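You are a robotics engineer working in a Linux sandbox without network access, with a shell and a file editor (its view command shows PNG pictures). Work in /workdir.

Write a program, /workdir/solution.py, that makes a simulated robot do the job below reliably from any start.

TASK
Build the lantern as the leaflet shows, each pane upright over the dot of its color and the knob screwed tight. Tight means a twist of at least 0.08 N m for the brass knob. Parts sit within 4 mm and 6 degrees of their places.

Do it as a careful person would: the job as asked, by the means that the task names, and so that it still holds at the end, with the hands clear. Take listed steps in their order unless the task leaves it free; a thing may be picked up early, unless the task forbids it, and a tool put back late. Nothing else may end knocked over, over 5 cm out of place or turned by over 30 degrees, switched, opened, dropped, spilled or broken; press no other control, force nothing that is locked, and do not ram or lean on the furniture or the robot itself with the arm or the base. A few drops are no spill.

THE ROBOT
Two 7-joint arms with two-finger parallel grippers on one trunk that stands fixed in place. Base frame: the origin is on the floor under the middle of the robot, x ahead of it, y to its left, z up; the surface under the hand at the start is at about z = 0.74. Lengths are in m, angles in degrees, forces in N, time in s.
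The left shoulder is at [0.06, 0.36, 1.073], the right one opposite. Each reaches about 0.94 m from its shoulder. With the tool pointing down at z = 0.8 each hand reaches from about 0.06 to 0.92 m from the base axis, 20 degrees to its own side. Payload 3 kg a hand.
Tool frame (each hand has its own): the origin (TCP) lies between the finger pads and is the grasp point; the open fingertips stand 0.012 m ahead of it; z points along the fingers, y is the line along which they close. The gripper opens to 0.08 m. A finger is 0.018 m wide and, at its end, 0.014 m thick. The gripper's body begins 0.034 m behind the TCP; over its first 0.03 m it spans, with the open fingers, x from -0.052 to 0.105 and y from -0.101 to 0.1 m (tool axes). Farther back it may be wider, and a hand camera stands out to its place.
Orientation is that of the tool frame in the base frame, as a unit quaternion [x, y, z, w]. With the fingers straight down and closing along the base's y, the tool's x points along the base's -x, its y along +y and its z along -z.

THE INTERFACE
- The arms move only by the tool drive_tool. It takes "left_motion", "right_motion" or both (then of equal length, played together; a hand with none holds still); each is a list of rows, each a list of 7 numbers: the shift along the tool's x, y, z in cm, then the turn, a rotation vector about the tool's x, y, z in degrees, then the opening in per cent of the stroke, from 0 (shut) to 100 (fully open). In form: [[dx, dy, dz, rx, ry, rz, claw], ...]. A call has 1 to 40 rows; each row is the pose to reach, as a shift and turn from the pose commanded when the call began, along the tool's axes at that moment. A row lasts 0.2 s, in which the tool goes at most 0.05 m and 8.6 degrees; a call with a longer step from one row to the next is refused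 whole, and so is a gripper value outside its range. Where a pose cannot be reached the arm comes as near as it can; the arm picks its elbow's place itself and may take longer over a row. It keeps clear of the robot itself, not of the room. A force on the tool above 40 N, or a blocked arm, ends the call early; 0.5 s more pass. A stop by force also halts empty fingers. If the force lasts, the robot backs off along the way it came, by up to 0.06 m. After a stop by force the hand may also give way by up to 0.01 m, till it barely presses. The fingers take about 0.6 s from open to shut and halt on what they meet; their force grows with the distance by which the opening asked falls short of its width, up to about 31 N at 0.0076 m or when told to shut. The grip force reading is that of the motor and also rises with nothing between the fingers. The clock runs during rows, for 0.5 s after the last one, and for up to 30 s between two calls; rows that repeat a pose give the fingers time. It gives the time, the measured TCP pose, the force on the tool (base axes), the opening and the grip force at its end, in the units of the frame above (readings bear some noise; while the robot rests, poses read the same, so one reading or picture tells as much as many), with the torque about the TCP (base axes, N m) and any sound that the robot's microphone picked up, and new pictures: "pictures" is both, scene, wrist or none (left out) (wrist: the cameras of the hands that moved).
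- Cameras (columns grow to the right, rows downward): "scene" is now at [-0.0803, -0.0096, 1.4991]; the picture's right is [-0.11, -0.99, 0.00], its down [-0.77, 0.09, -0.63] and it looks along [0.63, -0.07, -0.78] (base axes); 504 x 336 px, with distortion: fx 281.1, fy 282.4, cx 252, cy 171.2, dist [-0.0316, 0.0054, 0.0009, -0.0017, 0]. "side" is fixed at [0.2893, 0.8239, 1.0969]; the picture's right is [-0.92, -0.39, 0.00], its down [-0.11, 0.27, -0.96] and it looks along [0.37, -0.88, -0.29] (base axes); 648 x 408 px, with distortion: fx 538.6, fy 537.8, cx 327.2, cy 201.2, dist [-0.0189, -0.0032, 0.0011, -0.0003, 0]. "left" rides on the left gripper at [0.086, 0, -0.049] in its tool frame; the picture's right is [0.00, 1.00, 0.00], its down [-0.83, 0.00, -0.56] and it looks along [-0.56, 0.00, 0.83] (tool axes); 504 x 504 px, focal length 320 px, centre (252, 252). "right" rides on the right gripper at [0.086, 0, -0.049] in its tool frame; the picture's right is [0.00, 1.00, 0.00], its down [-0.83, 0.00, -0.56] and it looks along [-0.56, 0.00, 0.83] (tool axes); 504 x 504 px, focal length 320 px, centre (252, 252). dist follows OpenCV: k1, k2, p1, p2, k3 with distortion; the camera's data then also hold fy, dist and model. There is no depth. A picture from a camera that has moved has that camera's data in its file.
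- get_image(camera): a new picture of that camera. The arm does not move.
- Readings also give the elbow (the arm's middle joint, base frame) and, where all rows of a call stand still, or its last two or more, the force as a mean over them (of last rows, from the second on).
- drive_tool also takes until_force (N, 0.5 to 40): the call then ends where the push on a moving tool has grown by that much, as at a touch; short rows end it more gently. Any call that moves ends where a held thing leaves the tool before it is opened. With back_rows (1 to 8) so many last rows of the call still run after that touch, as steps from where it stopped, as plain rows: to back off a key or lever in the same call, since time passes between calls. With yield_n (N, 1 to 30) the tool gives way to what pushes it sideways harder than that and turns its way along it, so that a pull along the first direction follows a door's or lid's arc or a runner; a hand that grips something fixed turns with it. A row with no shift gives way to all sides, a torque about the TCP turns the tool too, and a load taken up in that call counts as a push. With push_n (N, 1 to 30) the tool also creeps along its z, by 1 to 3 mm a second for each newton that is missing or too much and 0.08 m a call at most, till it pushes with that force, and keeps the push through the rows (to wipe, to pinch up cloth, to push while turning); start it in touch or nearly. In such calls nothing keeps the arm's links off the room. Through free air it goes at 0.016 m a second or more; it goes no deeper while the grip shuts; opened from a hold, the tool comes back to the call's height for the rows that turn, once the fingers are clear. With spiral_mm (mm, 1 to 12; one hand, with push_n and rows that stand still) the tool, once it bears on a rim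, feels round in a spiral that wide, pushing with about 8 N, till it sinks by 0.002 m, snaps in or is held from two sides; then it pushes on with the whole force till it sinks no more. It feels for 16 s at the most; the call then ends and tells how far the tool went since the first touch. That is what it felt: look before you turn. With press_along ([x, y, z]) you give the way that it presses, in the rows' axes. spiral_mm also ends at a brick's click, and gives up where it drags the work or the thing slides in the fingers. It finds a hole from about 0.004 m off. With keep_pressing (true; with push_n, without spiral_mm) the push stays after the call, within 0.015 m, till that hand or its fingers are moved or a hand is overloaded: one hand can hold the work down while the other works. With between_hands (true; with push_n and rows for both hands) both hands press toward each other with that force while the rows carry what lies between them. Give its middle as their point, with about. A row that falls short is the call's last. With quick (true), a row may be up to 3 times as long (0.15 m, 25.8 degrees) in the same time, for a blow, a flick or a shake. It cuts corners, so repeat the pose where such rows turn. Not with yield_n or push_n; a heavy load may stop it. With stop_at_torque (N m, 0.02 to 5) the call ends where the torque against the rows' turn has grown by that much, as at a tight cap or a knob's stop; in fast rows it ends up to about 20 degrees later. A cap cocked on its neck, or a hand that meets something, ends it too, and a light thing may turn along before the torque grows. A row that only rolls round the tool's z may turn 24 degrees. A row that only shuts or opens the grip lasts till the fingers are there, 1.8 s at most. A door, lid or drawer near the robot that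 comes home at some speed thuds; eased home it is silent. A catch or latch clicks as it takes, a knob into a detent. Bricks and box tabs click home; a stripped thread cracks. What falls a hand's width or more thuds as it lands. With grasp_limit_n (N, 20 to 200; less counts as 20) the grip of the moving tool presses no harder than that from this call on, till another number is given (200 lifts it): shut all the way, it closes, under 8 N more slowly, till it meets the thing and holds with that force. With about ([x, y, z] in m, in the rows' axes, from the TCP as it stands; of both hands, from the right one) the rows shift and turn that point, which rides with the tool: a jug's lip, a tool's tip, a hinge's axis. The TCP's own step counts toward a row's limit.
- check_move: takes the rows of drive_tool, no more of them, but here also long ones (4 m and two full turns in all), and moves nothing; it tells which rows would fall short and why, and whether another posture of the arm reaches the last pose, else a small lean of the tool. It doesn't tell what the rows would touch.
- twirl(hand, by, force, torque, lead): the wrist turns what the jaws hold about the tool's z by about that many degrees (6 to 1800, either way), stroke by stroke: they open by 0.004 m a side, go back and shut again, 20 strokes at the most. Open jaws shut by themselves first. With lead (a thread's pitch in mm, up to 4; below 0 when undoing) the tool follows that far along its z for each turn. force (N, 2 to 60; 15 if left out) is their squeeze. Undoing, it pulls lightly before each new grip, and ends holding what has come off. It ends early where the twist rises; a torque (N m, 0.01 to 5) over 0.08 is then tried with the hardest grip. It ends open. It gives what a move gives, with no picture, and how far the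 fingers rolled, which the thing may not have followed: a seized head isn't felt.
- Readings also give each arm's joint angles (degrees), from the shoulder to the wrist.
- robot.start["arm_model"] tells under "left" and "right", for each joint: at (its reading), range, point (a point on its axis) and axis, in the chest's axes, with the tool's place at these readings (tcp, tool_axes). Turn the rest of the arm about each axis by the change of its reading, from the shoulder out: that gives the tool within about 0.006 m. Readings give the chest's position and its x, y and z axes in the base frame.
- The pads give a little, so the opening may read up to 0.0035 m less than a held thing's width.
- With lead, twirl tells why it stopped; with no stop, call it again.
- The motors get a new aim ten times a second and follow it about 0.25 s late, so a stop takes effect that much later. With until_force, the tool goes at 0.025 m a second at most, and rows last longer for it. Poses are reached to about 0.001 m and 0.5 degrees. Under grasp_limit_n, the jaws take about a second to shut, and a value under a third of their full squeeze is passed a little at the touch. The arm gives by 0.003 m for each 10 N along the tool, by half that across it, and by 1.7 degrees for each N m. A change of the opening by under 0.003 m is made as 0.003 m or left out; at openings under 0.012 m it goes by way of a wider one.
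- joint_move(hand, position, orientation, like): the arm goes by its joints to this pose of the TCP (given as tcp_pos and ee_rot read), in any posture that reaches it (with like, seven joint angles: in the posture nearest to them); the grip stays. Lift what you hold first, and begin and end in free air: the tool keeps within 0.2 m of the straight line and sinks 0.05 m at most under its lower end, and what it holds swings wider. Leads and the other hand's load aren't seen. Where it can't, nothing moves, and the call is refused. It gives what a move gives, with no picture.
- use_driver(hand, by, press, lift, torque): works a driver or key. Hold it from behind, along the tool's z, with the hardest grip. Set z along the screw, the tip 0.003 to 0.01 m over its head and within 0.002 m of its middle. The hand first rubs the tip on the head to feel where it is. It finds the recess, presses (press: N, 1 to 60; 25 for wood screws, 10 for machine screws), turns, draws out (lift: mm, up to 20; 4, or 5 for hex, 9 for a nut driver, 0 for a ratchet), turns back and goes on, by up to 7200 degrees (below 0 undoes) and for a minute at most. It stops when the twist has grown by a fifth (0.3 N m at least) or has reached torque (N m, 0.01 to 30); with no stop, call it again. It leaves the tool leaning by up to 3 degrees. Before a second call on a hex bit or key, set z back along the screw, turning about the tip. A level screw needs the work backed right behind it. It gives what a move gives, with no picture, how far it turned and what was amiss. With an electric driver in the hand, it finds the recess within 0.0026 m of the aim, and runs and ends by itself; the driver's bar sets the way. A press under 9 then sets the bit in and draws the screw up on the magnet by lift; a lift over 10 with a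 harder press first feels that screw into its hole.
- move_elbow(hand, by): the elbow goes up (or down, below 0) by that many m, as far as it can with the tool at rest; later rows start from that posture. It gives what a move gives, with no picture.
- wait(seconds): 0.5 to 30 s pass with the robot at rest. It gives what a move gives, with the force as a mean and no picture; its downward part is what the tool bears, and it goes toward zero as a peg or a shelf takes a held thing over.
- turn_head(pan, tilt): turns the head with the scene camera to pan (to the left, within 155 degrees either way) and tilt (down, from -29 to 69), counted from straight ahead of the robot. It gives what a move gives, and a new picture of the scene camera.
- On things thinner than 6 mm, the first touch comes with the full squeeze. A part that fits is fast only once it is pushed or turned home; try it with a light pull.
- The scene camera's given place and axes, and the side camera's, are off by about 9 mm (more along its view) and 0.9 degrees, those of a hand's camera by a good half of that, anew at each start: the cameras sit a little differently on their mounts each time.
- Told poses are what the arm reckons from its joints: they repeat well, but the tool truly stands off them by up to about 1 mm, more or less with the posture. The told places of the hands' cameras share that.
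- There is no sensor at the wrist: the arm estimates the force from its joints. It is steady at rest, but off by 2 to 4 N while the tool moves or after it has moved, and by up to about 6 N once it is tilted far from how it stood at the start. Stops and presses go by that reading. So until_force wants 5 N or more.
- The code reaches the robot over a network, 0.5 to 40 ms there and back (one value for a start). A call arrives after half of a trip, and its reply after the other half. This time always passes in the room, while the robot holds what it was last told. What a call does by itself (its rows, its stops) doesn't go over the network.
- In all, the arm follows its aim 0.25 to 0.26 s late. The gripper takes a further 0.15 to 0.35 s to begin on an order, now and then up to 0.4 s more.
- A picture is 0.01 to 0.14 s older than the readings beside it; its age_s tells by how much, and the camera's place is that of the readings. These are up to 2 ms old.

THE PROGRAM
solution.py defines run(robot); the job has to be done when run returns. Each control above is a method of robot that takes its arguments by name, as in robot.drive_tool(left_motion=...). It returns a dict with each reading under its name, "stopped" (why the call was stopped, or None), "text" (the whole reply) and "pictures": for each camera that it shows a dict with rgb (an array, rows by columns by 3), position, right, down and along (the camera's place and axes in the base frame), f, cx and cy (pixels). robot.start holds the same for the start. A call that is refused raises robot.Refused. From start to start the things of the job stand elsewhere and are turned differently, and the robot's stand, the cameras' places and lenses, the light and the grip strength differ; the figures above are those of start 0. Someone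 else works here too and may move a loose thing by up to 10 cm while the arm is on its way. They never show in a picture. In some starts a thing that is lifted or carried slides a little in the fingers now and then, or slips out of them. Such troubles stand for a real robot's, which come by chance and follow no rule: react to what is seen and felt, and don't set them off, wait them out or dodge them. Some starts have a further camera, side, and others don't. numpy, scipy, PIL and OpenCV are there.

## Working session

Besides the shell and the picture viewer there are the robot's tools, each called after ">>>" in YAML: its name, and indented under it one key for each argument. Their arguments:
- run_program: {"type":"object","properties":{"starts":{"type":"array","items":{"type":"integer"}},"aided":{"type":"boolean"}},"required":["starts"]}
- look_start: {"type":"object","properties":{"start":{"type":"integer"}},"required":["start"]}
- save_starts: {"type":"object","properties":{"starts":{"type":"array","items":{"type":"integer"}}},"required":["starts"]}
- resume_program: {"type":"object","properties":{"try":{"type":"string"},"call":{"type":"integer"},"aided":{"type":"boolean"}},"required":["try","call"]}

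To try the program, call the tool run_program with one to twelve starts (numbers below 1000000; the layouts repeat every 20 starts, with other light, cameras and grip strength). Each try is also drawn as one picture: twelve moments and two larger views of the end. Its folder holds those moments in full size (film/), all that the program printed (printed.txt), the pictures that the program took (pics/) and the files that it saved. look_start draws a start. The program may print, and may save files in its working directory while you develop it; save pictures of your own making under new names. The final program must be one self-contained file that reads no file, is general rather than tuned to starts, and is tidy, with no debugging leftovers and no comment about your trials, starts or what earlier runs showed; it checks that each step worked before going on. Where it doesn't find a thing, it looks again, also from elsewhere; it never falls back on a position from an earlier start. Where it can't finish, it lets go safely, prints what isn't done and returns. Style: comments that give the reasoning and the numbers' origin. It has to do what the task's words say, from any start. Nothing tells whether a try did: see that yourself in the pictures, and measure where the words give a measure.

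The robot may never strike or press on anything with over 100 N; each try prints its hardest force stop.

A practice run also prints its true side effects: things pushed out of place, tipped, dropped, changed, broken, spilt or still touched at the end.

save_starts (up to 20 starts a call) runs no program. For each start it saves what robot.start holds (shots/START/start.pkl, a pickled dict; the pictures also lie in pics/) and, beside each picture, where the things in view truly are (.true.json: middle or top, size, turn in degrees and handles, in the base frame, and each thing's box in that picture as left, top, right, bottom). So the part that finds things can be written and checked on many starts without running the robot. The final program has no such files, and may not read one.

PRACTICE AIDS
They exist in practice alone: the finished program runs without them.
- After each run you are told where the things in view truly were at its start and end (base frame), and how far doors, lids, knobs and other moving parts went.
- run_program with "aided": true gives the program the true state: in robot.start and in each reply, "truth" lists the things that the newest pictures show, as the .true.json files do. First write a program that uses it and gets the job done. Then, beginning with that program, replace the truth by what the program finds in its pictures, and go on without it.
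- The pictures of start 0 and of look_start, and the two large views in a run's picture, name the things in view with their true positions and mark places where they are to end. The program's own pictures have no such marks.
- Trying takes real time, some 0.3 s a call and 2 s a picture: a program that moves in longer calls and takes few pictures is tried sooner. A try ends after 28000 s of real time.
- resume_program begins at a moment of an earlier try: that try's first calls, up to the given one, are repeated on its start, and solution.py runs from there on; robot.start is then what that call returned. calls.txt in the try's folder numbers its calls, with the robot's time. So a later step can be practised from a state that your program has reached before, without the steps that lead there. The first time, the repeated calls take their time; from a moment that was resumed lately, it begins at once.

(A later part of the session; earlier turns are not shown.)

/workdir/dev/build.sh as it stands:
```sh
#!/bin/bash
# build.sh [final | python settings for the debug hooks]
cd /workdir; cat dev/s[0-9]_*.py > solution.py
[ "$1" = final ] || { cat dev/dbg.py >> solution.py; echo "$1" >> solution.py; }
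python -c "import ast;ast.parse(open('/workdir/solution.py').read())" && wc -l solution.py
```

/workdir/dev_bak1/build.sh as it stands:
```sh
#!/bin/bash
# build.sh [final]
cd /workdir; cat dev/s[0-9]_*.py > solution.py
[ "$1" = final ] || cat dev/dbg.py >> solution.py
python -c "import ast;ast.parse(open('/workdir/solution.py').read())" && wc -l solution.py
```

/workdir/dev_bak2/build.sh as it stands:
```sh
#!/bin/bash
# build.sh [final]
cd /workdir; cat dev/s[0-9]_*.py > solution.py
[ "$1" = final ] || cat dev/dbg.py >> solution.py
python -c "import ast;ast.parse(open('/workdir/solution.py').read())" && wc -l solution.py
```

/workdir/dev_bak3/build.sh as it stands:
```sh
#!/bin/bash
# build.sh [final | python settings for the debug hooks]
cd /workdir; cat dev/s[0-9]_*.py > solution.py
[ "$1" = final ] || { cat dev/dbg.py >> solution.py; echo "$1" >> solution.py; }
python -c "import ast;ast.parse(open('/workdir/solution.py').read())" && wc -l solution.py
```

>>> run_program:
  starts: [5,7,8,9,12]

```text
start 5: the program ran to its end; ended at 1063 s after 620 calls; force stops 0; side effects: none; picture: runs/055_start5/film.png
truly, at the start (base frame, m): lantern base middle [0.655, -0.131, 0.752], turned -72.0 degrees; brass cup middle [0.641, 0.059, 0.75], turned 152.0 degrees; battery tea light middle [0.46, -0.028, 0.763], turned 149.0 degrees; grooved post middle [0.709, 0.335, 0.807], turned -93.0 degrees; grooved post middle [0.707, 0.285, 0.807], turned 177.0 degrees; grooved post middle [0.704, 0.236, 0.807], turned -93.0 degrees; grooved post middle [0.701, 0.186, 0.807], turned 177.0 degrees; red heart pane middle [0.678, -0.319, 0.794], turned -63.0 degrees; yellow star pane middle [0.607, -0.355, 0.794], turned -63.0 degrees; green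 fir pane middle [0.714, -0.301, 0.794], turned -63.0 degrees; blue flower pane middle [0.643, -0.337, 0.794], turned -63.0 degrees; top frame middle [0.44, 0.286, 0.749], turned -102.0 degrees; copper roof middle [0.457, -0.289, 0.771], turned -57.0 degrees; brass knob middle [0.478, -0.454, 0.755], turned 173.0 degrees; post block middle [0.705, 0.261, 0.75], turned -93.0 degrees; pane block middle [0.66, -0.328, 0.749], turned -63.0 degrees
truly, at the end (base frame, m): lantern base middle [0.65, -0.133, 0.752], turned -76.0 degrees; brass cup middle [0.65, -0.133, 0.768], turned 134.0 degrees; battery tea light middle [0.651, -0.133, 0.785], turned 118.0 degrees; grooved post middle [0.617, -0.189, 0.809], turned 13.0 degrees; grooved post middle [0.684, -0.078, 0.809], turned -167.0 degrees; grooved post middle [0.595, -0.1, 0.809], turned -77.0 degrees; grooved post middle [0.706, -0.167, 0.809], turned 103.0 degrees; red heart pane middle [0.605, -0.144, 0.813], turned -77.0 degrees; yellow star pane middle [0.66, -0.178, 0.813], turned -167.0 degrees; green fir pane middle [0.695, -0.123, 0.813], turned -77.0 degrees; blue flower pane middle [0.64, -0.089, 0.813], turned -167.0 degrees; top frame middle [0.65, -0.134, 0.872], turned -167.0 degrees; copper roof middle [0.65, -0.133, 0.904], turned 13.0 degrees; brass knob middle [0.65, -0.133, 0.941], turned -166.0 degrees
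The lantern is built, and its knob is tight.
#20 moved tea light 56; notook; #97 INJECT roof 2.2 [0.49 -0.27 0.96]; #106 FOUND roof at [0.457 -0.289 0.770] tilt 0; #115 INJECT knob 0.8 [0.48 -0.45 0.95]; #122 FOUND knob at [0.481 -0.455 0.755] tilt 1

start 7: the program ran to its end; ended at 940 s after 535 calls; force stops 0; side effects: none; picture: runs/055_start7/film.png
truly, at the start (base frame, m): lantern base middle [0.667, -0.109, 0.752], turned -5.0 degrees; brass cup middle [0.462, -0.082, 0.75], turned -144.0 degrees; battery tea light middle [0.434, -0.19, 0.763], turned -9.0 degrees; grooved post middle [0.764, 0.196, 0.807], turned -115.0 degrees; grooved post middle [0.744, 0.151, 0.807], turned 155.0 degrees; grooved post middle [0.723, 0.106, 0.807], turned -115.0 degrees; grooved post middle [0.702, 0.06, 0.807], turned 155.0 degrees; red heart pane middle [0.712, -0.38, 0.794], turned -87.0 degrees; yellow star pane middle [0.632, -0.383, 0.794], turned -87.0 degrees; green fir pane middle [0.752, -0.378, 0.794], turned -87.0 degrees; blue flower pane middle [0.672, -0.382, 0.794], turned -87.0 degrees; top frame middle [0.478, 0.212, 0.749], turned -93.0 degrees; copper roof middle [0.477, -0.534, 0.771], turned -35.0 degrees; brass knob middle [0.428, -0.367, 0.755], turned 11.0 degrees; post block middle [0.733, 0.128, 0.75], turned -115.0 degrees; pane block middle [0.692, -0.381, 0.749], turned -87.0 degrees
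truly, at the end (base frame, m): lantern base middle [0.667, -0.11, 0.752], turned -3.0 degrees; brass cup middle [0.667, -0.109, 0.768], turned -179.0 degrees; battery tea light middle [0.668, -0.109, 0.785], turned -12.0 degrees; grooved post middle [0.624, -0.061, 0.809], turned -94.0 degrees; grooved post middle [0.619, -0.153, 0.809], turned -4.0 degrees; grooved post middle [0.716, -0.066, 0.809], turned 177.0 degrees; grooved post middle [0.71, -0.158, 0.809], turned 86.0 degrees; red heart pane middle [0.664, -0.156, 0.813], turned 176.0 degrees; yellow star pane middle [0.713, -0.113, 0.813], turned -94.0 degrees; green fir pane middle [0.669, -0.064, 0.813], turned 176.0 degrees; blue flower pane middle [0.621, -0.107, 0.813], turned -93.0 degrees; top frame middle [0.667, -0.109, 0.872], turned -93.0 degrees; copper roof middle [0.667, -0.109, 0.904], turned 87.0 degrees; brass knob middle [0.667, -0.109, 0.941], turned 39.0 degrees
The lantern is built, and its knob is tight.
#86 moved roof 65; notook; #88 INJECT roof 3.4 [0.55 -0.39 0.96]; #97 FOUND roof at [0.534 -0.444 0.770] tilt 0

start 8: the program ran to its end; ended at 1738 s after 1003 calls; force stops 4, the hardest at 40 N; side effects: lantern frame was dropped, not set down; lantern roof was dropped, not set down; lantern knob was dropped, not set down; picture: runs/055_start8/film.png
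truly, at the start (base frame, m): lantern base middle [0.541, 0.1, 0.752], turned -30.0 degrees; brass cup middle [0.382, 0.178, 0.75], turned 78.0 degrees; battery tea light middle [0.348, 0.071, 0.763], turned 5.0 degrees; grooved post middle [0.616, 0.407, 0.807], turned -84.0 degrees; grooved post middle [0.621, 0.358, 0.807], turned -174.0 degrees; grooved post middle [0.626, 0.308, 0.807], turned -84.0 degrees; grooved post middle [0.631, 0.258, 0.807], turned -174.0 degrees; red heart pane middle [0.601, -0.225, 0.794], turned -88.0 degrees; yellow star pane middle [0.521, -0.227, 0.794], turned -88.0 degrees; green fir pane middle [0.641, -0.223, 0.794], turned -88.0 degrees; blue flower pane middle [0.561, -0.226, 0.794], turned -88.0 degrees; top frame middle [0.405, 0.325, 0.749], turned -45.0 degrees; copper roof middle [0.406, -0.334, 0.771], turned 21.0 degrees; brass knob middle [0.653, -0.089, 0.755], turned -96.0 degrees; pane block middle [0.581, -0.225, 0.749], turned -88.0 degrees; post block middle [0.624, 0.333, 0.75], turned -84.0 degrees
truly, at the end (base frame, m): lantern base middle [0.541, 0.1, 0.752], turned -30.0 degrees; brass cup middle [0.542, 0.1, 0.768], turned 78.0 degrees; battery tea light middle [0.542, 0.1, 0.785], turned 91.0 degrees; grooved post middle [0.604, 0.117, 0.809], turned 150.0 degrees; grooved post middle [0.558, 0.037, 0.809], turned 60.0 degrees; grooved post middle [0.479, 0.083, 0.809], turned -29.0 degrees; grooved post middle [0.524, 0.162, 0.809], turned -120.0 degrees; red heart pane middle [0.518, 0.06, 0.813], turned -30.0 degrees; yellow star pane middle [0.581, 0.076, 0.813], turned -120.0 degrees; green fir pane middle [0.564, 0.14, 0.813], turned -30.0 degrees; blue flower pane middle [0.501, 0.122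, 0.813], turned -120.0 degrees; top frame middle [0.541, 0.1, 0.872], turned -30.0 degrees; copper roof middle [0.54, 0.099, 0.904], turned -30.0 degrees; brass knob middle [0.54, 0.099, 0.941], turned -10.0 degrees; post block middle [0.623, 0.333, 0.75], turned -84.0 degrees; pane block middle [0.582, -0.225, 0.749], turned -88.0 degrees
The lantern is built, and its knob is tight.
#14 moved cup 76; notook; #22 INJECT tea light 2.7 [0.49 0.09 0.93]; #31 FOUND tea light at [0.386 0.079 0.760] tilt 90; #34 set tea  tilt 20; #98 INJECT top frame 1.6 [0.44 0.36 0.91]; #105 FOUND top frame at [0.406 0.326 0.749] tilt 0; #115 INJECT roof 3.5 [0.47 -0.12 0.96]; #122 FOUND roof at [0.436 -0.213 0.770] tilt 0; #130 INJECT knob 1.2 [0.65 -0.09 0.98]; #137 FOUND knob at [0.697 -0.198 0.753] tilt 80; d; d; d; d; d; d; #170 set knob tilt 55; #176 set knob tilt 10

start 9: the program ran to its end; ended at 1199 s after 697 calls; force stops 0; side effects: none; picture: runs/055_start9/film.png
truly, at the start (base frame, m): lantern base middle [0.541, 0.142, 0.752], turned -3.0 degrees; brass cup middle [0.501, 0.379, 0.75], turned 0.0 degrees; battery tea light middle [0.374, 0.06, 0.763], turned -100.0 degrees; grooved post middle [0.638, 0.469, 0.807], turned -81.0 degrees; grooved post middle [0.646, 0.42, 0.807], turned -171.0 degrees; grooved post middle [0.653, 0.37, 0.807], turned -81.0 degrees; grooved post middle [0.661, 0.321, 0.807], turned -171.0 degrees; red heart pane middle [0.6, -0.13, 0.794], turned -76.0 degrees; yellow star pane middle [0.523, -0.149, 0.794], turned -76.0 degrees; green fir pane middle [0.639, -0.12, 0.794], turned -76.0 degrees; blue flower pane middle [0.561, -0.139, 0.794], turned -76.0 degrees; top frame middle [0.373, 0.344, 0.749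], turned 99.0 degrees; copper roof middle [0.343, -0.242, 0.771], turned -22.0 degrees; brass knob middle [0.453, 0.019, 0.755], turned -164.0 degrees; pane block middle [0.581, -0.135, 0.749], turned -76.0 degrees; post block middle [0.65, 0.395, 0.75], turned -81.0 degrees
truly, at the end (base frame, m): lantern base middle [0.541, 0.142, 0.752], turned -3.0 degrees; brass cup middle [0.542, 0.142, 0.768], turned 21.0 degrees; battery tea light middle [0.542, 0.142, 0.785], turned -120.0 degrees; grooved post middle [0.493, 0.098, 0.809], turned -3.0 degrees; grooved post middle [0.585, 0.094, 0.809], turned 87.0 degrees; grooved post middle [0.498, 0.19, 0.809], turned -93.0 degrees; grooved post middle [0.59, 0.186, 0.809], turned 177.0 degrees; red heart pane middle [0.539, 0.096, 0.813], turned -3.0 degrees; yellow star pane middle [0.587, 0.139, 0.813], turned -93.0 degrees; green fir pane middle [0.544, 0.188, 0.813], turned -3.0 degrees; blue flower pane middle [0.495, 0.143, 0.813], turned -93.0 degrees; top frame middle [0.541, 0.142, 0.872], turned 87.0 degrees; copper roof middle [0.541, 0.142, 0.904], turned -4.0 degrees; brass knob middle [0.541, 0.142, 0.941], turned -133.0 degrees; post block middle [0.65, 0.395, 0.75], turned -81.0 degrees
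The lantern is built, and its knob is tight.
#13 INJECT cup 3.6 [0.53 0.20 0.92]; #22 FOUND cup at [0.525 0.237 0.751] tilt 0; #32 moved tea light 99; notook; #84 DROP green pane 1.4s [0.640 -0.119 0.932] w 0.0 told; #91 FOUND green pane at [0.640 -0.120 0.799] tilt 10; #105 INJECT roof 3.7 [0.49 0.03 0.96]; #112 FOUND roof at [0.406 -0.030 0.778] tilt 17; #124 INJECT knob 3.2 [0.51 0.09 0.99]; #131 FOUND knob at [0.456 0.026 0.755] tilt 1

start 12: the program ran to its end; ended at 1249 s after 725 calls; force stops 0; side effects: lantern frame was dropped, not set down; lantern knob was dropped, not set down; lantern cup was dropped, not set down; picture: runs/055_start12/film.png
truly, at the start (base frame, m): lantern base middle [0.437, 0.015, 0.752], turned 156.0 degrees; brass cup middle [0.448, 0.164, 0.75], turned 173.0 degrees; battery tea light middle [0.694, -0.114, 0.763], turned -154.0 degrees; grooved post middle [0.644, 0.241, 0.807], turned -80.0 degrees; grooved post middle [0.652, 0.191, 0.807], turned -170.0 degrees; grooved post middle [0.661, 0.142, 0.807], turned -80.0 degrees; grooved post middle [0.669, 0.093, 0.807], turned -170.0 degrees; red heart pane middle [0.535, -0.179, 0.794], turned -103.0 degrees; yellow star pane middle [0.457, -0.161, 0.794], turned -103.0 degrees; green fir pane middle [0.574, -0.188, 0.794], turned -103.0 degrees; blue flower pane middle [0.496, -0.17, 0.794], turned -103.0 degrees; top frame middle [0.435, 0.388, 0.749], turned -164.0 degrees; copper roof middle [0.439, -0.451, 0.771], turned -9.0 degrees; brass knob middle [0.653, -0.035, 0.755], turned 14.0 degrees; pane block middle [0.515, -0.174, 0.749], turned -103.0 degrees; post block middle [0.657, 0.167, 0.75], turned -80.0 degrees
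truly, at the end (base frame, m): lantern base middle [0.437, 0.012, 0.752], turned 156.0 degrees; brass cup middle [0.437, 0.012, 0.768], turned 162.0 degrees; battery tea light middle [0.437, 0.013, 0.785], turned -53.0 degrees; grooved post middle [0.376, -0.011, 0.809], turned -24.0 degrees; grooved post middle [0.46, -0.049, 0.809], turned 66.0 degrees; grooved post middle [0.413, 0.072, 0.809], turned -114.0 degrees; grooved post middle [0.497, 0.035, 0.809], turned 156.0 degrees; red heart pane middle [0.456, 0.054, 0.813], turned -24.0 degrees; yellow star pane middle [0.395, 0.031, 0.813], turned -114.0 degrees; green fir pane middle [0.417, -0.03, 0.813], turned -24.0 degrees; blue flower pane middle [0.479, -0.007, 0.813], turned -114.0 degrees; top frame middle [0.437, 0.012, 0.872], turned 156.0 degrees; copper roof middle [0.436, 0.012, 0.904], turned 66.0 degrees; brass knob middle [0.436, 0.012, 0.941], turned 40.0 degrees
The lantern is built, and its knob is tight.
#14 moved cup 75; notook; #16 INJECT cup 1.7 [0.43 0.14 0.92]; #25 FOUND cup at [0.423 0.221 0.751] tilt 1; #28 slide cup 0.55 [-1.5 2.9] -0.0; #36 INJECT tea light 1.3 [0.69 -0.11 0.93]; #43 FOUND tea light at [0.695 -0.115 0.763] tilt 1; #111 INJECT top frame 2.5 [0.39 0.27 0.92]; #118 FOUND top frame at [0.437 0.358 0.748] tilt 0; #133 INJECT knob 1.6 [0.65 -0.03 0.98]; #140 FOUND knob at [0.652 -0.035 0.755] tilt 0
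```

```bash
cd /workdir; grep -n "track base" runs/055_start5/log.txt | awk '{print}' | python -c "
import sys,re
for l in sys.stdin:
    v=list(map(float,re.findall(r'-?\d+\.\d+',l.split('colour')[1])))
    if abs(v[-1])>0.6 or max(map(abs,v[1:3]))>2.5: print(l.strip())"; tail -22 runs/055_start5/log.txt | cut -c1-200; echo; sed -n '/INJECT knob/,$p' runs/055_start8/log.txt | grep -v -E "fit |track|locate_f" | cut -c1-210 | head -70
```

```text
56: 141.8 #18    track base True colour 0.71 [-3.4 -0.8 0.0][0.00 0.00 0.52]
714:1058.3 #129    track base True colour 0.85 [-1.9 0.4 -0.0][0.12 -0.14 -5.12]
 863.1 #127     fit roof 1 0.91 [0.0 -0.1 -0.0][0.00 0.00 -0.03]
 863.1 #127    part off goal [0.5 0.7 8.9][0.13 0.38 -0.11]
 865.7 #128     fit knob 1 0.82 [-0.0 0.1 0.0][0.10 0.06 -0.00]
 865.7 #128     fit knob 1 0.81 [-0.0 0.0 -0.0][0.18 -0.01 0.00]
 865.7 #128    hold 0.82 [0.0 -0.0 -0.0][-0.38 -0.00 0.00] w 0.0246
 865.7 #128     fit base 13 0.85 [0.2 0.1 -0.1][0.00 0.00 -0.02]
 865.7 #128    track base True colour 0.87 [0.2 0.1 -0.1][0.11 -0.15 -0.02]
 865.7 #128     fit base 13 0.89 [-0.4 -0.3 -0.1][-0.12 0.14 0.03]
 865.7 #128     fit roof 1 0.94 [0.0 -0.1 0.0][0.00 0.00 -0.02]
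 865.7 #128    part off goal [0.1 -0.2 8.0][-0.21 0.19 -0.10]
 869.5 #128   right feel  err [-0.1 -0.4 -0.4][0.10 0.06 0.00] F [-1.2, -1.2, 1.5] w 0.0246 knob z 191.6
 871.7 #128   right feel stopped in row 8 (right hand): touch err [-1.0 0.2 -7.7][-0.00 0.00 0.00] F [-1.2, -0.6, 0.1] w 0.0246 knob z 191.3
 871.7 #128 LOWER knob short 0.1
 939.6 #128  twirl 1040.0 7 None [651.1 -131.6 952.1]
1005.3 #128  twirl 910.0 6 None [650.8 -133.4 951.8]
1041.6 #128  twirl 184.0 4 the twist at the wrist rose to the torque asked for [650.7 -133.9 952.1]
1054.8 #128  twirl 2.0 2 the twist at the wrist rose to the torque asked for [651.1 -133.2 952.3]
1058.3 #129     fit base 14 0.92 [0.9 -0.5 -0.2][0.00 0.00 -3.12]
1058.3 #129    track base True colour 0.85 [-1.9 0.4 -0.0][0.12 -0.14 -5.12]
1058.3 #129     fit knob 1 0.97 [0.2 0.2 0.2][0.25 -0.10 -0.02]
1058.3 #129    seated True [0.2 0.2 0.2][0.25 -0.10 -0.02]
1058.3 #129  PUT knob True

 946.0 #130 EVENT INJECT knob 1.2 [0.65 -0.09 0.98]
 996.7 #137 EVENT FOUND knob at [0.697 -0.198 0.753] tilt 80
 996.7 #137 state f137 call 680
1007.0 #137   fingers 0.0 0.0 24.3
1025.5 #139   right feel stopped in row 11 (right hand): touch err [-0.8 0.3 -21.9][-0.23 -0.23 0.11] F [-1.4, -1.7, 0.9] w 0.0 
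1032.6 #139   right feel  err [0.2 -0.1 0.1][0.07 -0.10 -0.60] F [2.7, 0.2, 0.4] w 0.0 
1059.2 #142  review knob at [0.693 -0.197 0.753] tilt 93
1059.2 #142 DRAGGED knob at [0.693 -0.197 0.753] tilt 93 117
1069.0 #142   fingers 0.0 0.0 23.8
1086.4 #144   right feel stopped in row 10 (right hand): touch err [-0.5 -0.1 -19.3][-0.00 -0.00 0.50] F [1.3, -0.5, 1.4] w 0.0 
1090.4 #144   right feel stopped in row 18 (right hand): the force on the tool passed its limit at 40 N (the readings are from after the stop) err [4.1 21.4 -2.0][-0.44 0.10 -5.64] F [-0.3, 0.0, 3.0] w 0.0 
1118.1 #147  review knob at [0.692 -0.217 0.753] tilt 93
1118.1 #147 DRAGGED knob at [0.692 -0.217 0.753] tilt 93 113
1127.4 #147   fingers 0.0 0.0 0.2
1145.8 #149   right feel stopped in row 11 (right hand): touch err [-0.5 0.2 -20.3][0.00 0.11 0.00] F [1.8, -2.5, 0.4] w 0.0 
1152.8 #149   right feel  err [-0.2 1.2 -2.9][-0.47 -0.07 -0.02] F [2.0, 1.0, 9.7] w 0.0005 
1181.2 #152  review knob at [0.689 -0.251 0.754] tilt 92
1181.2 #152 DRAGGED knob at [0.689 -0.251 0.754] tilt 92 102
1190.4 #152   fingers 0.0 0.0 0.1
1208.2 #154   right feel stopped in row 13 (right hand): touch err [-0.9 0.3 -19.2][0.00 0.11 0.00] F [0.1, -0.8, 1.8] w 0.0 
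1212.6 #154   right feel stopped in row 20 (right hand): the force on the tool passed its limit at 40 N (the readings are from after the stop) err [3.0 20.3 -1.6][-0.00 -0.11 -0.00] F [1.5, -2.0, 3.6] w 0.0 
1240.7 #157  review knob at [0.693 -0.273 0.753] tilt 92
1240.7 #157 DRAGGED knob at [0.693 -0.273 0.753] tilt 92 102
1249.8 #157   fingers 0.0 0.0 0.1
1266.5 #159   right feel stopped in row 11 (right hand): touch err [-0.5 -0.9 -19.4][-0.00 -0.00 0.00] F [2.6, -0.5, 2.1] w 0.0 
1272.4 #159   right feel stopped in row 5 (right hand): the force on the tool passed its limit at 40 N (the readings are from after the stop) err [-2.7 11.1 -2.1][0.10 0.13 0.11] F [1.1, -3.3, 2.7] w 0.0 
1300.2 #162  review knob at [0.691 -0.306 0.753] tilt 91
1300.2 #162 DRAGGED knob at [0.691 -0.306 0.753] tilt 91 102
1300.2 #162   CANNOT REACH right [('[0.690 -0.301 0.757]', '29'), ('[0.553 -0.420 0.760]', '50')]
1310.3 #162   fingers 0.0 0.0 0.1
1326.4 #164   right feel stopped in row 9 (right hand): touch err [-0.1 -0.1 -19.6][-0.00 0.00 -0.11] F [0.4, -1.9, 2.3] w 0.0 
1330.8 #164   right feel stopped in row 20 (right hand): the force on the tool passed its limit at 40 N (the readings are from after the stop) err [-15.1 14.8 -1.8][0.04 -0.11 0.11] F [0.9, 0.0, 0.2] w 0.0 
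1360.3 #167  review knob at [0.691 -0.329 0.753] tilt 92
1360.3 #167 DRAGGED knob at [0.691 -0.329 0.753] tilt 92 102
1360.3 #167 TAKE knob right roll -126 lean 13/105 grip [3.5 0.0 19.9] [0.695 -0.344 0.753]
1389.3 #169   right feel  err [0.6 0.6 -0.2][0.09 -0.07 0.01] F [-1.0, -1.8, 1.9] w 0.0425 
1390.8 #169   fingers 0 0.0248 30.9
1390.8 #169  took True [-0.6 -0.8 0.4][0.15 -0.14 0.03]
1403.1 #170    hold 0.83 [1.4 0.6 -0.9][0.89 1.26 -0.01] w 0.0248
1407.0 #170   right feel stopped in row 10 (right hand): touch err [17.2 0.4 -14.8][0.05 0.11 -0.10] F [0.7, -0.4, -0.3] w 0.0248 knob z 8.9
1407.0 #170 EVENT set knob tilt 55
1438.8 #173  review knob at [0.554 -0.417 0.753] tilt 78
1438.8 #173 TAKE knob right roll -40 lean 18/60 grip [2.6 0.0 20.6] [0.570 -0.417 0.750]
1464.0 #175   right feel  err [-0.0 -0.4 0.2][0.02 0.00 0.11] F [-1.0, -1.8, 4.2] w 0.0418 
1465.6 #175   fingers 0 0.0253 30.8
1465.6 #175  took True [0.8 0.3 -0.0][0.18 0.02 0.04]
1475.5 #176    hold 0.97 [-0.1 -0.3 -0.2][-1.00 0.04 0.00] w 0.0253
1479.5 #176   right feel stopped in row 11 (right hand): touch err [17.2 -0.4 -14.7][0.00 -0.00 -0.00] F [0.4, -1.4, -1.0] w 0.0253 knob z 1.6
1479.5 #176 EVENT set knob tilt 10
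1511.8 #179  review knob at [0.571 -0.420 0.754] tilt 0
1511.8 #179 TAKE knob right roll 1 lean 0/0 grip [0.0 0.0 22.0] [0.570 -0.421 0.739]
1534.8 #181   right feel  err [-0.1 0.2 0.2][0.00 0.00 0.00] F [1.9, -2.1, 3.4] w 0.0423 
1536.3 #181   fingers 0 0.025 30.9
1536.3 #181  took True [0.2 -0.2 0.6][0.10 0.06 -0.19]
1545.0 #182    hold 0.79 [0.2 0.1 -0.5][-0.56 -0.05 -0.00] w 0.025
1545.0 #182    part off goal [0.4 -0.9 40.4][0.02 0.36 -0.41]
1547.6 #183    hold 0.80 [0.4 -0.1 -0.0][0.45 0.07 -0.00] w 0.025
1547.6 #183    part off goal [0.4 -0.4 21.0][0.39 -0.80 0.09]
1550.2 #184    hold 0.84 [-0.1 0.1 -0.0][0.39 0.27 -0.00] w 0.025
1550.2 #184    part off goal [0.3 -0.4 8.7][0.19 -0.22 0.12]
1554.1 #184   right feel  err [-0.2 0.1 -0.3][0.16 0.16 0.00] F [1.0, -1.4, 2.3] w 0.025 knob z 191.2
1556.2 #184   right feel stopped in row 8 (right hand): touch err [-0.8 -0.4 -8.0][0.08 -0.08 0.00] F [2.5, -1.0, 2.1] w 0.025 knob z 191.2
1556.2 #184 LOWER knob short -0.0
1620.8 #184  twirl 1050.0 7 None [539.9 100.4 949.9]
1682.0 #184  twirl 900.0 6 None [539.5 100.4 948.5]
1715.8 #184  twirl 184.0 4 the twist at the wrist rose to the torque asked for [539.1 99.9 949.1]
1728.0 #184  twirl 2.0 2 the twist at the wrist rose to the torque asked for [539.3 99.6 949.4]
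1731.5 #185    seated True [0.1 -0.3 0.3][-0.08 0.04 -0.00]
1731.5 #185  PUT knob True
```

```bash
cd /workdir; for f in runs/*/log.txt; do if grep -q "PUT knob" $f; then echo -n "$(basename $(dirname $f)) "; grep -A3 "twirl" $f | grep -E "track base" | tail -1 | sed 's/.*colour....//' | tr '\n' ' '; grep twirl $f | awk '{printf "%s/%s ",$4,$5}'; echo; fi; done
```

```text
013_start0 
026_start1 1 [-0.3 0.4 -0.8][0.05 0.02 0.15] 1050.0/7 900.0/6 209.0/4 2.0/2 
026_start2 9 [-0.1 -0.2 -0.1][0.20 0.01 0.16] 1040.0/7 900.0/6 209.0/4 2.0/2 
026_start3 9 [0.4 0.2 -0.8][0.11 -0.02 -0.34] 1040.0/7 900.0/6 184.0/4 3.0/2 
026_start4 5 [0.1 0.1 -0.2][0.20 0.00 -0.84] 1030.0/7 930.0/6 209.0/4 1.0/2 
026_start5 7 [-0.1 0.7 -0.2][0.04 -0.13 -0.02] 1070.0/7 900.0/6 344.0/5 2.0/2 
026_start6 8 [-0.2 0.1 0.3][-0.12 0.06 -0.11] 120.0/2 0.0/0 
026_start7 9 [-0.7 -0.4 -0.6][-0.15 -0.06 -0.05] 1050.0/7 900.0/6 185.0/4 2.0/2 
026_start8 7 [-0.3 -0.4 -0.1][0.08 0.11 0.17] 1000.0/7 900.0/6 251.0/4 2.0/2 
027_start10 8 [-1.7 -0.0 0.6][0.03 -0.13 -1.50] 1070.0/7 880.0/6 209.0/4 2.0/2 
027_start11 6 [-0.4 0.8 -0.7][0.02 -0.04 -0.06] 1140.0/7 900.0/6 112.0/3 2.0/2 
027_start12 1 [-0.1 -0.0 0.5][0.26 -0.01 0.40] 920.0/6 900.0/6 323.0/4 2.0/2 
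027_start16 9 [-0.9 -0.2 -0.6][-0.02 0.02 0.34] 1040.0/7 890.0/6 209.0/4 2.0/2 
027_start20 9 [-0.6 -0.1 0.5][0.05 0.05 0.36] 1050.0/7 900.0/6 210.0/4 2.0/2 
027_start9 0 [-1.3 -0.2 -0.5][0.07 -0.00 -0.86] 1010.0/7 900.0/6 235.0/4 2.0/2 
045_start1 1 [-0.3 -0.0 -1.5][0.05 -0.00 -0.86] 1040.0/7 910.0/6 210.0/4 2.0/2 
045_start14 7 [-1.4 0.9 -0.4][0.08 0.02 -1.80] 1050.0/7 900.0/6 185.0/4 2.0/2 
045_start19 8 [-1.2 -0.2 -1.2][-0.14 0.17 -0.92] 1060.0/7 900.0/6 200.0/4 3.0/2 
046_start17 4 [-0.1 -0.9 -0.7][0.07 0.02 -0.09] 1040.0/7 910.0/6 209.0/4 3.0/2 
047_start13 5 [-0.8 -0.5 -0.9][0.10 -0.04 -1.89] 1060.0/7 890.0/6 209.0/4 2.0/2 
047_start14 5 [-1.6 0.9 -1.1][0.05 0.17 0.64] 1070.0/7 880.0/6 210.0/4 2.0/2 
047_start15 9 [0.5 -0.0 -0.6][0.11 -0.09 0.20] 1060.0/7 900.0/6 185.0/4 9.0/2 
047_start3 3 [-0.1 -0.4 -0.5][0.18 -0.05 0.01] 1030.0/7 910.0/6 209.0/4 2.0/2 
052_start10 8 [-1.0 -0.3 -0.8][-0.01 -0.05 -0.11] 1060.0/7 890.0/6 184.0/4 2.0/2 
052_start2 5 [-0.2 -0.7 -0.5][0.18 -0.11 -0.05] 1070.0/7 900.0/6 194.0/4 2.0/2 
052_start6 9 [0.0 -0.1 0.0][0.04 0.10 -0.51] 1050.0/7 900.0/6 206.0/4 2.0/2 
055_start12 0 [-0.6 -0.7 -0.5][0.06 0.02 -0.32] 1040.0/7 900.0/6 209.0/4 2.0/2 
055_start5 5 [-1.9 0.4 -0.0][0.12 -0.14 -5.12] 1040.0/7 910.0/6 184.0/4 2.0/2 
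055_start7 1 [-0.7 0.4 -0.5][-0.04 -0.08 0.72] 1050.0/7 900.0/6 185.0/4 2.0/2 
055_start8 1 [-0.7 -0.4 -1.4][0.20 -0.04 -0.24] 1050.0/7 900.0/6 184.0/4 2.0/2 
055_start9 6 [0.2 -1.0 -0.6][0.00 -0.11 -0.76] 1040.0/7 900.0/6 209.0/4 2.0/2 
```

```bash
cd /workdir; dev/build.sh "_P.update(p=0.5,only=['post'],t=(0.8,4.5),salt=3)"
```

```text
2004 solution.py
```

>>> run_program:
  starts: [11,13,16,17,19]

```text
start 11: the program ran to its end; ended at 991 s after 578 calls; force stops 0; side effects: none; picture: runs/056_start11/film.png
truly, at the start (base frame, m): lantern base middle [0.54, -0.12, 0.752], turned 140.0 degrees; brass cup middle [0.547, 0.023, 0.75], turned -74.0 degrees; battery tea light middle [0.711, -0.161, 0.763], turned 159.0 degrees; grooved post middle [0.699, 0.197, 0.807], turned -87.0 degrees; grooved post middle [0.701, 0.147, 0.807], turned -177.0 degrees; grooved post middle [0.703, 0.097, 0.807], turned -87.0 degrees; grooved post middle [0.706, 0.047, 0.807], turned -177.0 degrees; red heart pane middle [0.679, -0.366, 0.794], turned -96.0 degrees; yellow star pane middle [0.6, -0.357, 0.794], turned -96.0 degrees; green fir pane middle [0.719, -0.371, 0.794], turned -96.0 degrees; blue flower pane middle [0.64, -0.362, 0.794], turned -96.0 degrees; top frame middle [0.493, 0.214, 0.749], turned 154.0 degrees; copper roof middle [0.481, -0.463, 0.771], turned -110.0 degrees; brass knob middle [0.397, -0.076, 0.755], turned 177.0 degrees; pane block middle [0.66, -0.364, 0.749], turned -96.0 degrees
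truly, at the end (base frame, m): lantern base middle [0.541, -0.12, 0.752], turned 140.0 degrees; brass cup middle [0.541, -0.12, 0.768], turned -84.0 degrees; battery tea light middle [0.542, -0.119, 0.785], turned 164.0 degrees; grooved post middle [0.476, -0.126, 0.809], turned -40.0 degrees; grooved post middle [0.605, -0.114, 0.809], turned 140.0 degrees; grooved post middle [0.535, -0.055, 0.809], turned -130.0 degrees; grooved post middle [0.547, -0.185, 0.809], turned 50.0 degrees; red heart pane middle [0.571, -0.085, 0.813], turned -40.0 degrees; yellow star pane middle [0.506, -0.09, 0.813], turned -131.0 degrees; green fir pane middle [0.511, -0.155, 0.813], turned -40.0 degrees; blue flower pane middle [0.576, -0.149, 0.813], turned -130.0 degrees; top frame middle [0.541, -0.12, 0.872], turned 50.0 degrees; copper roof middle [0.541, -0.12, 0.904], turned -129.0 degrees; brass knob middle [0.541, -0.12, 0.941], turned 117.0 degrees; pane block middle [0.66, -0.364, 0.749], turned -96.0 degrees
The lantern is built, and its knob is tight.
#46 INJECT post 3.2 [0.54 -0.05 1.01]; #55 FOUND post at [0.525 0.039 0.750] tilt 90; #58 set post tilt 0; #76 slide red pane 0.93 [0.5 4.1] 0.2

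start 13: the program ran to its end; ended at 1039 s after 620 calls; force stops 0; side effects: none; picture: runs/056_start13/film.png
truly, at the start (base frame, m): lantern base middle [0.688, -0.024, 0.752], turned 1.0 degrees; brass cup middle [0.7, 0.108, 0.75], turned 12.0 degrees; battery tea light middle [0.468, -0.454, 0.763], turned 94.0 degrees; grooved post middle [0.751, 0.351, 0.807], turned -120.0 degrees; grooved post middle [0.726, 0.307, 0.807], turned 150.0 degrees; grooved post middle [0.701, 0.264, 0.807], turned -120.0 degrees; grooved post middle [0.676, 0.221, 0.807], turned 150.0 degrees; red heart pane middle [0.705, -0.218, 0.794], turned -88.0 degrees; yellow star pane middle [0.625, -0.22, 0.794], turned -88.0 degrees; green fir pane middle [0.745, -0.217, 0.794], turned -88.0 degrees; blue flower pane middle [0.665, -0.219, 0.794], turned -88.0 degrees; top frame middle [0.519, 0.313, 0.749], turned 131.0 degrees; copper roof middle [0.597, -0.411, 0.771], turned 125.0 degrees; brass knob middle [0.527, -0.027, 0.755], turned -152.0 degrees; post block middle [0.713, 0.286, 0.75], turned -120.0 degrees; pane block middle [0.685, -0.219, 0.749], turned -88.0 degrees
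truly, at the end (base frame, m): lantern base middle [0.687, -0.026, 0.752], turned -5.0 degrees; brass cup middle [0.687, -0.026, 0.768], turned -23.0 degrees; battery tea light middle [0.688, -0.025, 0.785], turned 137.0 degrees; grooved post middle [0.637, -0.067, 0.809], turned -5.0 degrees; grooved post middle [0.737, 0.016, 0.809], turned 175.0 degrees; grooved post middle [0.729, -0.075, 0.809], turned 85.0 degrees; grooved post middle [0.645, 0.024, 0.809], turned -6.0 degrees; red heart pane middle [0.682, -0.071, 0.813], turned 174.0 degrees; yellow star pane middle [0.733, -0.03, 0.813], turned -95.0 degrees; green fir pane middle [0.691, 0.02, 0.813], turned 175.0 degrees; blue flower pane middle [0.641, -0.022, 0.813], turned -95.0 degrees; top frame middle [0.687, -0.025, 0.872], turned 85.0 degrees; copper roof middle [0.687, -0.025, 0.904], turned 175.0 degrees; brass knob middle [0.687, -0.025, 0.941], turned -96.0 degrees
The lantern is built, and its knob is tight.
#20 slide tea light 0.59 [0.7 2.5] -0.4; #27 INJECT post 1.8 [0.69 0.16 1.01]; #36 FOUND post at [0.627 0.262 0.769] tilt 89; #39 set post tilt 165; #45 set post tilt 0

start 16: the program ran to its end; ended at 111 s after 70 calls; force stops 0; side effects: none; picture: runs/056_start16/film.png
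truly, at the start (base frame, m): lantern base middle [0.495, 0.044, 0.752], turned 20.0 degrees; brass cup middle [0.423, -0.106, 0.75], turned 67.0 degrees; battery tea light middle [0.338, -0.17, 0.763], turned -55.0 degrees; grooved post middle [0.599, 0.323, 0.807], turned -64.0 degrees; grooved post middle [0.621, 0.278, 0.807], turned -154.0 degrees; grooved post middle [0.643, 0.233, 0.807], turned -64.0 degrees; grooved post middle [0.665, 0.188, 0.807], turned -154.0 degrees; red heart pane middle [0.61, -0.211, 0.794], turned -113.0 degrees; yellow star pane middle [0.537, -0.179, 0.794], turned -113.0 degrees; green fir pane middle [0.647, -0.227, 0.794], turned -113.0 degrees; blue flower pane middle [0.574, -0.195, 0.794], turned -113.0 degrees; top frame middle [0.474, 0.351, 0.749], turned -88.0 degrees; copper roof middle [0.468, -0.416, 0.771], turned -142.0 degrees; brass knob middle [0.428, -0.185, 0.755], turned -29.0 degrees; pane block middle [0.592, -0.203, 0.749], turned -113.0 degrees; post block middle [0.632, 0.256, 0.75], turned -64.0 degrees
truly, at the end (base frame, m): lantern base middle [0.495, 0.044, 0.752], turned 20.0 degrees; brass cup middle [0.495, 0.044, 0.768], turned 91.0 degrees; battery tea light middle [0.338, -0.17, 0.763], turned -55.0 degrees; grooved post middle [0.599, 0.323, 0.807], turned -64.0 degrees; grooved post middle [0.621, 0.278, 0.807], turned -154.0 degrees; grooved post middle [0.643, 0.233, 0.807], turned -64.0 degrees; grooved post middle [0.665, 0.188, 0.807], turned -154.0 degrees; red heart pane middle [0.61, -0.211, 0.794], turned -113.0 degrees; yellow star pane middle [0.537, -0.179, 0.794], turned -113.0 degrees; green fir pane middle [0.647, -0.227, 0.794], turned -113.0 degrees; blue flower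 pane middle [0.574, -0.195, 0.794], turned -113.0 degrees; top frame middle [0.474, 0.351, 0.749], turned -88.0 degrees; copper roof middle [0.468, -0.416, 0.771], turned -142.0 degrees; brass knob middle [0.428, -0.185, 0.755], turned -29.0 degrees
Stopped: the right arm was stopped on its way.
Not set in: cup, tea light, post, post, post, post, green pane, red pane, blue pane, yellow pane, top frame, roof, knob.
#14 DROP cup 8.9s [0.495 0.044 0.802] w 0.0 untold

start 17: the program ran to its end; ended at 3119 s after 1776 calls; force stops 3, the hardest at 51 N; side effects: none; picture: runs/056_start17/film.png
truly, at the start (base frame, m): lantern base middle [0.645, 0.057, 0.752], turned -104.0 degrees; brass cup middle [0.469, 0.122, 0.75], turned -125.0 degrees; battery tea light middle [0.414, 0.201, 0.763], turned 56.0 degrees; grooved post middle [0.666, 0.37, 0.807], turned -77.0 degrees; grooved post middle [0.677, 0.322, 0.807], turned -167.0 degrees; grooved post middle [0.688, 0.273, 0.807], turned -77.0 degrees; grooved post middle [0.699, 0.224, 0.807], turned -167.0 degrees; red heart pane middle [0.545, -0.176, 0.794], turned -121.0 degrees; yellow star pane middle [0.477, -0.136, 0.794], turned -121.0 degrees; green fir pane middle [0.58, -0.197, 0.794], turned -121.0 degrees; blue flower pane middle [0.511, -0.156, 0.794], turned -121.0 degrees; top frame middle [0.501, 0.326, 0.749], turned 106.0 degrees; copper roof middle [0.687, -0.354, 0.771], turned 68.0 degrees; brass knob middle [0.509, -0.037, 0.755], turned -20.0 degrees; post block middle [0.682, 0.297, 0.75], turned -77.0 degrees; pane block middle [0.528, -0.166, 0.749], turned -121.0 degrees
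truly, at the end (base frame, m): lantern base middle [0.642, 0.057, 0.752], turned -109.0 degrees; brass cup middle [0.642, 0.057, 0.768], turned -109.0 degrees; battery tea light middle [0.642, 0.056, 0.785], turned 53.0 degrees; grooved post middle [0.671, -0.002, 0.81], turned 71.0 degrees; grooved post middle [0.614, 0.115, 0.809], turned -19.0 degrees; grooved post middle [0.584, 0.028, 0.809], turned -19.0 degrees; grooved post middle [0.701, 0.085, 0.809], turned 161.0 degrees; red heart pane middle [0.599, 0.072, 0.813], turned -110.0 degrees; yellow star pane middle [0.627, 0.014, 0.813], turned -19.0 degrees; green fir pane middle [0.686, 0.042, 0.813], turned -109.0 degrees; blue flower pane middle [0.658, 0.1, 0.813], turned 161.0 degrees; top frame middle [0.642, 0.057, 0.872], turned 71.0 degrees; copper roof middle [0.643, 0.057, 0.904], turned 71.0 degrees; brass knob middle [0.643, 0.057, 0.941], turned 21.0 degrees
The lantern is built, and its knob is tight.
#29 INJECT post 3.7 [0.67 0.19 1.01]; #38 FOUND post at [0.675 0.239 0.822] tilt 0; d; notook; notook; #55 DROP post 12.2s [0.454 0.127 0.959] w 0.0 told; #62 FOUND post at [0.520 0.203 0.749] tilt 90; #65 set post tilt 0; #83 INJECT post 3.2 [0.61 0.08 1.01]; #90 FOUND post at [0.640 0.153 0.802] tilt 0; #98 INJECT post 4.0 [0.70 0.09 1.01]; #105 FOUND post at [0.702 0.086 0.809] tilt 0; #119 DROP blue pane 1.5s [0.512 -0.156 0.955] w 0.0 told; #126 FOUND blue pane at [0.529 -0.204 0.760] tilt 90; d; d; d; d; d; d; d; d; d; d; d; d; d; d; d; d; d; d; d; d; d; d; d; #255 regrip [-7.4 -0.2 92.3]; #255 hooked; #256 slide blue pane 0.87 [2.5 2.3] 1.3; #259 LOWER blue pane short -2.6

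start 19: the program ran to its end; ended at 948 s after 566 calls; force stops 0; side effects: none; picture: runs/056_start19/film.png
truly, at the start (base frame, m): lantern base middle [0.576, 0.085, 0.752], turned -55.0 degrees; brass cup middle [0.461, 0.289, 0.75], turned 104.0 degrees; battery tea light middle [0.673, -0.322, 0.763], turned -6.0 degrees; grooved post middle [0.739, 0.416, 0.807], turned -100.0 degrees; grooved post middle [0.731, 0.367, 0.807], turned 170.0 degrees; grooved post middle [0.722, 0.318, 0.807], turned -100.0 degrees; grooved post middle [0.713, 0.269, 0.807], turned 170.0 degrees; red heart pane middle [0.7, -0.195, 0.794], turned -101.0 degrees; yellow star pane middle [0.621, -0.18, 0.794], turned -101.0 degrees; green fir pane middle [0.739, -0.203, 0.794], turned -101.0 degrees; blue flower pane middle [0.66, -0.188, 0.794], turned -101.0 degrees; top frame middle [0.484, 0.474, 0.749], turned -26.0 degrees; copper roof middle [0.473, -0.257, 0.771], turned 140.0 degrees; brass knob middle [0.572, -0.083, 0.755], turned -130.0 degrees; pane block middle [0.68, -0.191, 0.749], turned -101.0 degrees; post block middle [0.726, 0.342, 0.75], turned -100.0 degrees
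truly, at the end (base frame, m): lantern base middle [0.577, 0.085, 0.752], turned -56.0 degrees; brass cup middle [0.577, 0.085, 0.768], turned 93.0 degrees; battery tea light middle [0.577, 0.086, 0.785], turned -2.0 degrees; grooved post middle [0.565, 0.021, 0.809], turned 34.0 degrees; grooved post middle [0.641, 0.073, 0.809], turned 124.0 degrees; grooved post middle [0.513, 0.097, 0.809], turned -56.0 degrees; grooved post middle [0.589, 0.149, 0.809], turned -146.0 degrees; red heart pane middle [0.539, 0.059, 0.813], turned -55.0 degrees; yellow star pane middle [0.602, 0.047, 0.813], turned -146.0 degrees; green fir pane middle [0.615, 0.11, 0.813], turned -56.0 degrees; blue flower pane middle [0.551, 0.123, 0.813], turned -146.0 degrees; top frame middle [0.577, 0.085, 0.872], turned -56.0 degrees; copper roof middle [0.577, 0.084, 0.904], turned -146.0 degrees; brass knob middle [0.577, 0.084, 0.941], turned -142.0 degrees
The lantern is built, and its knob is tight.
#17 LOWER cup short 2.1; #48 INJECT post 2.1 [0.71 0.27 1.01]; #57 FOUND post at [0.713 0.268 0.808] tilt 0; #66 slide green pane 0.77 [0.1 4.3] 0.2; #80 slide blue pane 0.83 [0.4 3.3] 0.2; #90 LOWER yellow pane short 3.7; #91 slide yellow pane 0.86 [0.7 3.0] -0.3; #106 slide roof 0.53 [0.2 5.0] -0.0
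```

```bash
cd /workdir; tail -14 runs/056_start16/log.txt | cut -c1-260; tail -8 runs/056_start16/calls.txt | cut -c1-250; echo; for s in 13 17; do grep -A3 twirl runs/056_start$s/log.txt | grep -E "twirl|track" | cut -c1-150; done; grep -n -E "passed its limit|blocked" runs/056_start17/log.txt | cut -c1-240
```

```text
  91.4 #13    track cup True colour 0.66 [0.2 0.6 -0.0][0.00 0.00 0.00]
  94.0 #13   right feel  err [-0.6 -0.9 0.0][0.16 -0.02 0.00] F [-2.0, 0.3, -0.2] w 0.0621 
  95.5 #13   fingers 0 0.0462 33.7
  95.5 #13  took True [-0.8 -0.5 -0.2][0.18 0.14 -0.05]
 102.0 #14     fit cup 1 0.84 [-0.1 -0.3 -0.5][-0.17 -0.00 -0.00]
 102.0 #14     fit cup 1 0.85 [0.0 0.0 -0.0][0.00 -0.02 0.00]
 102.0 #14    hold 0.85 [0.2 -0.7 0.5][0.05 0.17 0.00] w 0.0459
 102.0 #14     fit base 1 0.99 [-0.7 -0.0 0.6][0.00 0.00 0.15]
 102.0 #14    track base True colour 0.81 [0.7 -0.6 0.6][0.00 0.00 0.15]
 102.0 #14     fit base 1 0.99 [0.0 -0.0 0.0][0.00 0.00 -0.00]
 102.0 #14    part off goal [-0.2 -0.2 40.1][-0.35 0.34 -0.07]
 104.4 #14 None 24.4
 104.4 #14 EVENT DROP cup 8.9s [0.495 0.044 0.802] w 0.0 untold
 104.9 #14   right MOVE stopped in row 1 (right hand): the held thing left the tool err [0.0 0.1 104.0][-0.00 0.00 0.00] F [0.0, 0.6, 1.3] w 0.0 
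63 100.9 s drive_tool
64 102.0 s wait
65 102.0 s get_image
66 103.3 s drive_tool
67 104.4 s wait
68 104.9 s drive_tool
69 106.4 s drive_tool
70 111.0 s drive_tool

 924.5 #120  twirl 1060.0 7 None [685.2 -24.0 951.5]
 983.8 #120  twirl 900.0 6 None [683.4 -23.7 951.2]
1016.7 #120  twirl 199.0 4 the twist at the wrist rose to the torque asked for [682.9 -23.2 951.6]
1028.9 #120  twirl 3.0 2 the twist at the wrist rose to the torque asked for [682.7 -22.6 952.0]
1032.3 #121    track base True colour 0.83 [-1.4 -1.5 -0.2][-0.03 -0.16 -4.35]
3003.6 #284  twirl 1080.0 7 None [644.1 57.9 952.8]
3064.7 #284  twirl 900.0 6 None [645.1 58.7 951.9]
3098.3 #284  twirl 185.0 4 the twist at the wrist rose to the torque asked for [644.3 58.6 951.8]
3110.6 #284  twirl 2.0 2 the twist at the wrist rose to the torque asked for [644.3 59.0 951.9]
3114.0 #285    track base True colour 0.90 [-1.0 0.0 -0.4][-0.05 -0.01 -0.25]
583:1472.4 #158   right feel stopped in row 6 (right hand): the force on the tool passed its limit at 51 N (the readings are from after the stop) err [-24.2 -42.1 -2.0][-0.00 -0.00 -0.00] F [-0.3, 0.5, 0.5] w 0.0458 
623:1730.5 #178   right feel stopped in row 6 (right hand): the force on the tool passed its limit at 40 N (the readings are from after the stop) err [9.2 -13.4 -1.9][0.13 -0.28 -39.11] F [-1.2, 1.2, 4.2] w 0.0458 
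685:2136.1 #205   right feel stopped in row 10 (right hand): the force on the tool passed its limit at 40 N (the readings are from after the stop) err [-0.6 -0.2 -2.2][-0.30 -0.23 3.02] F [-1.0, 1.0, 1.3] w 0.0458 
```

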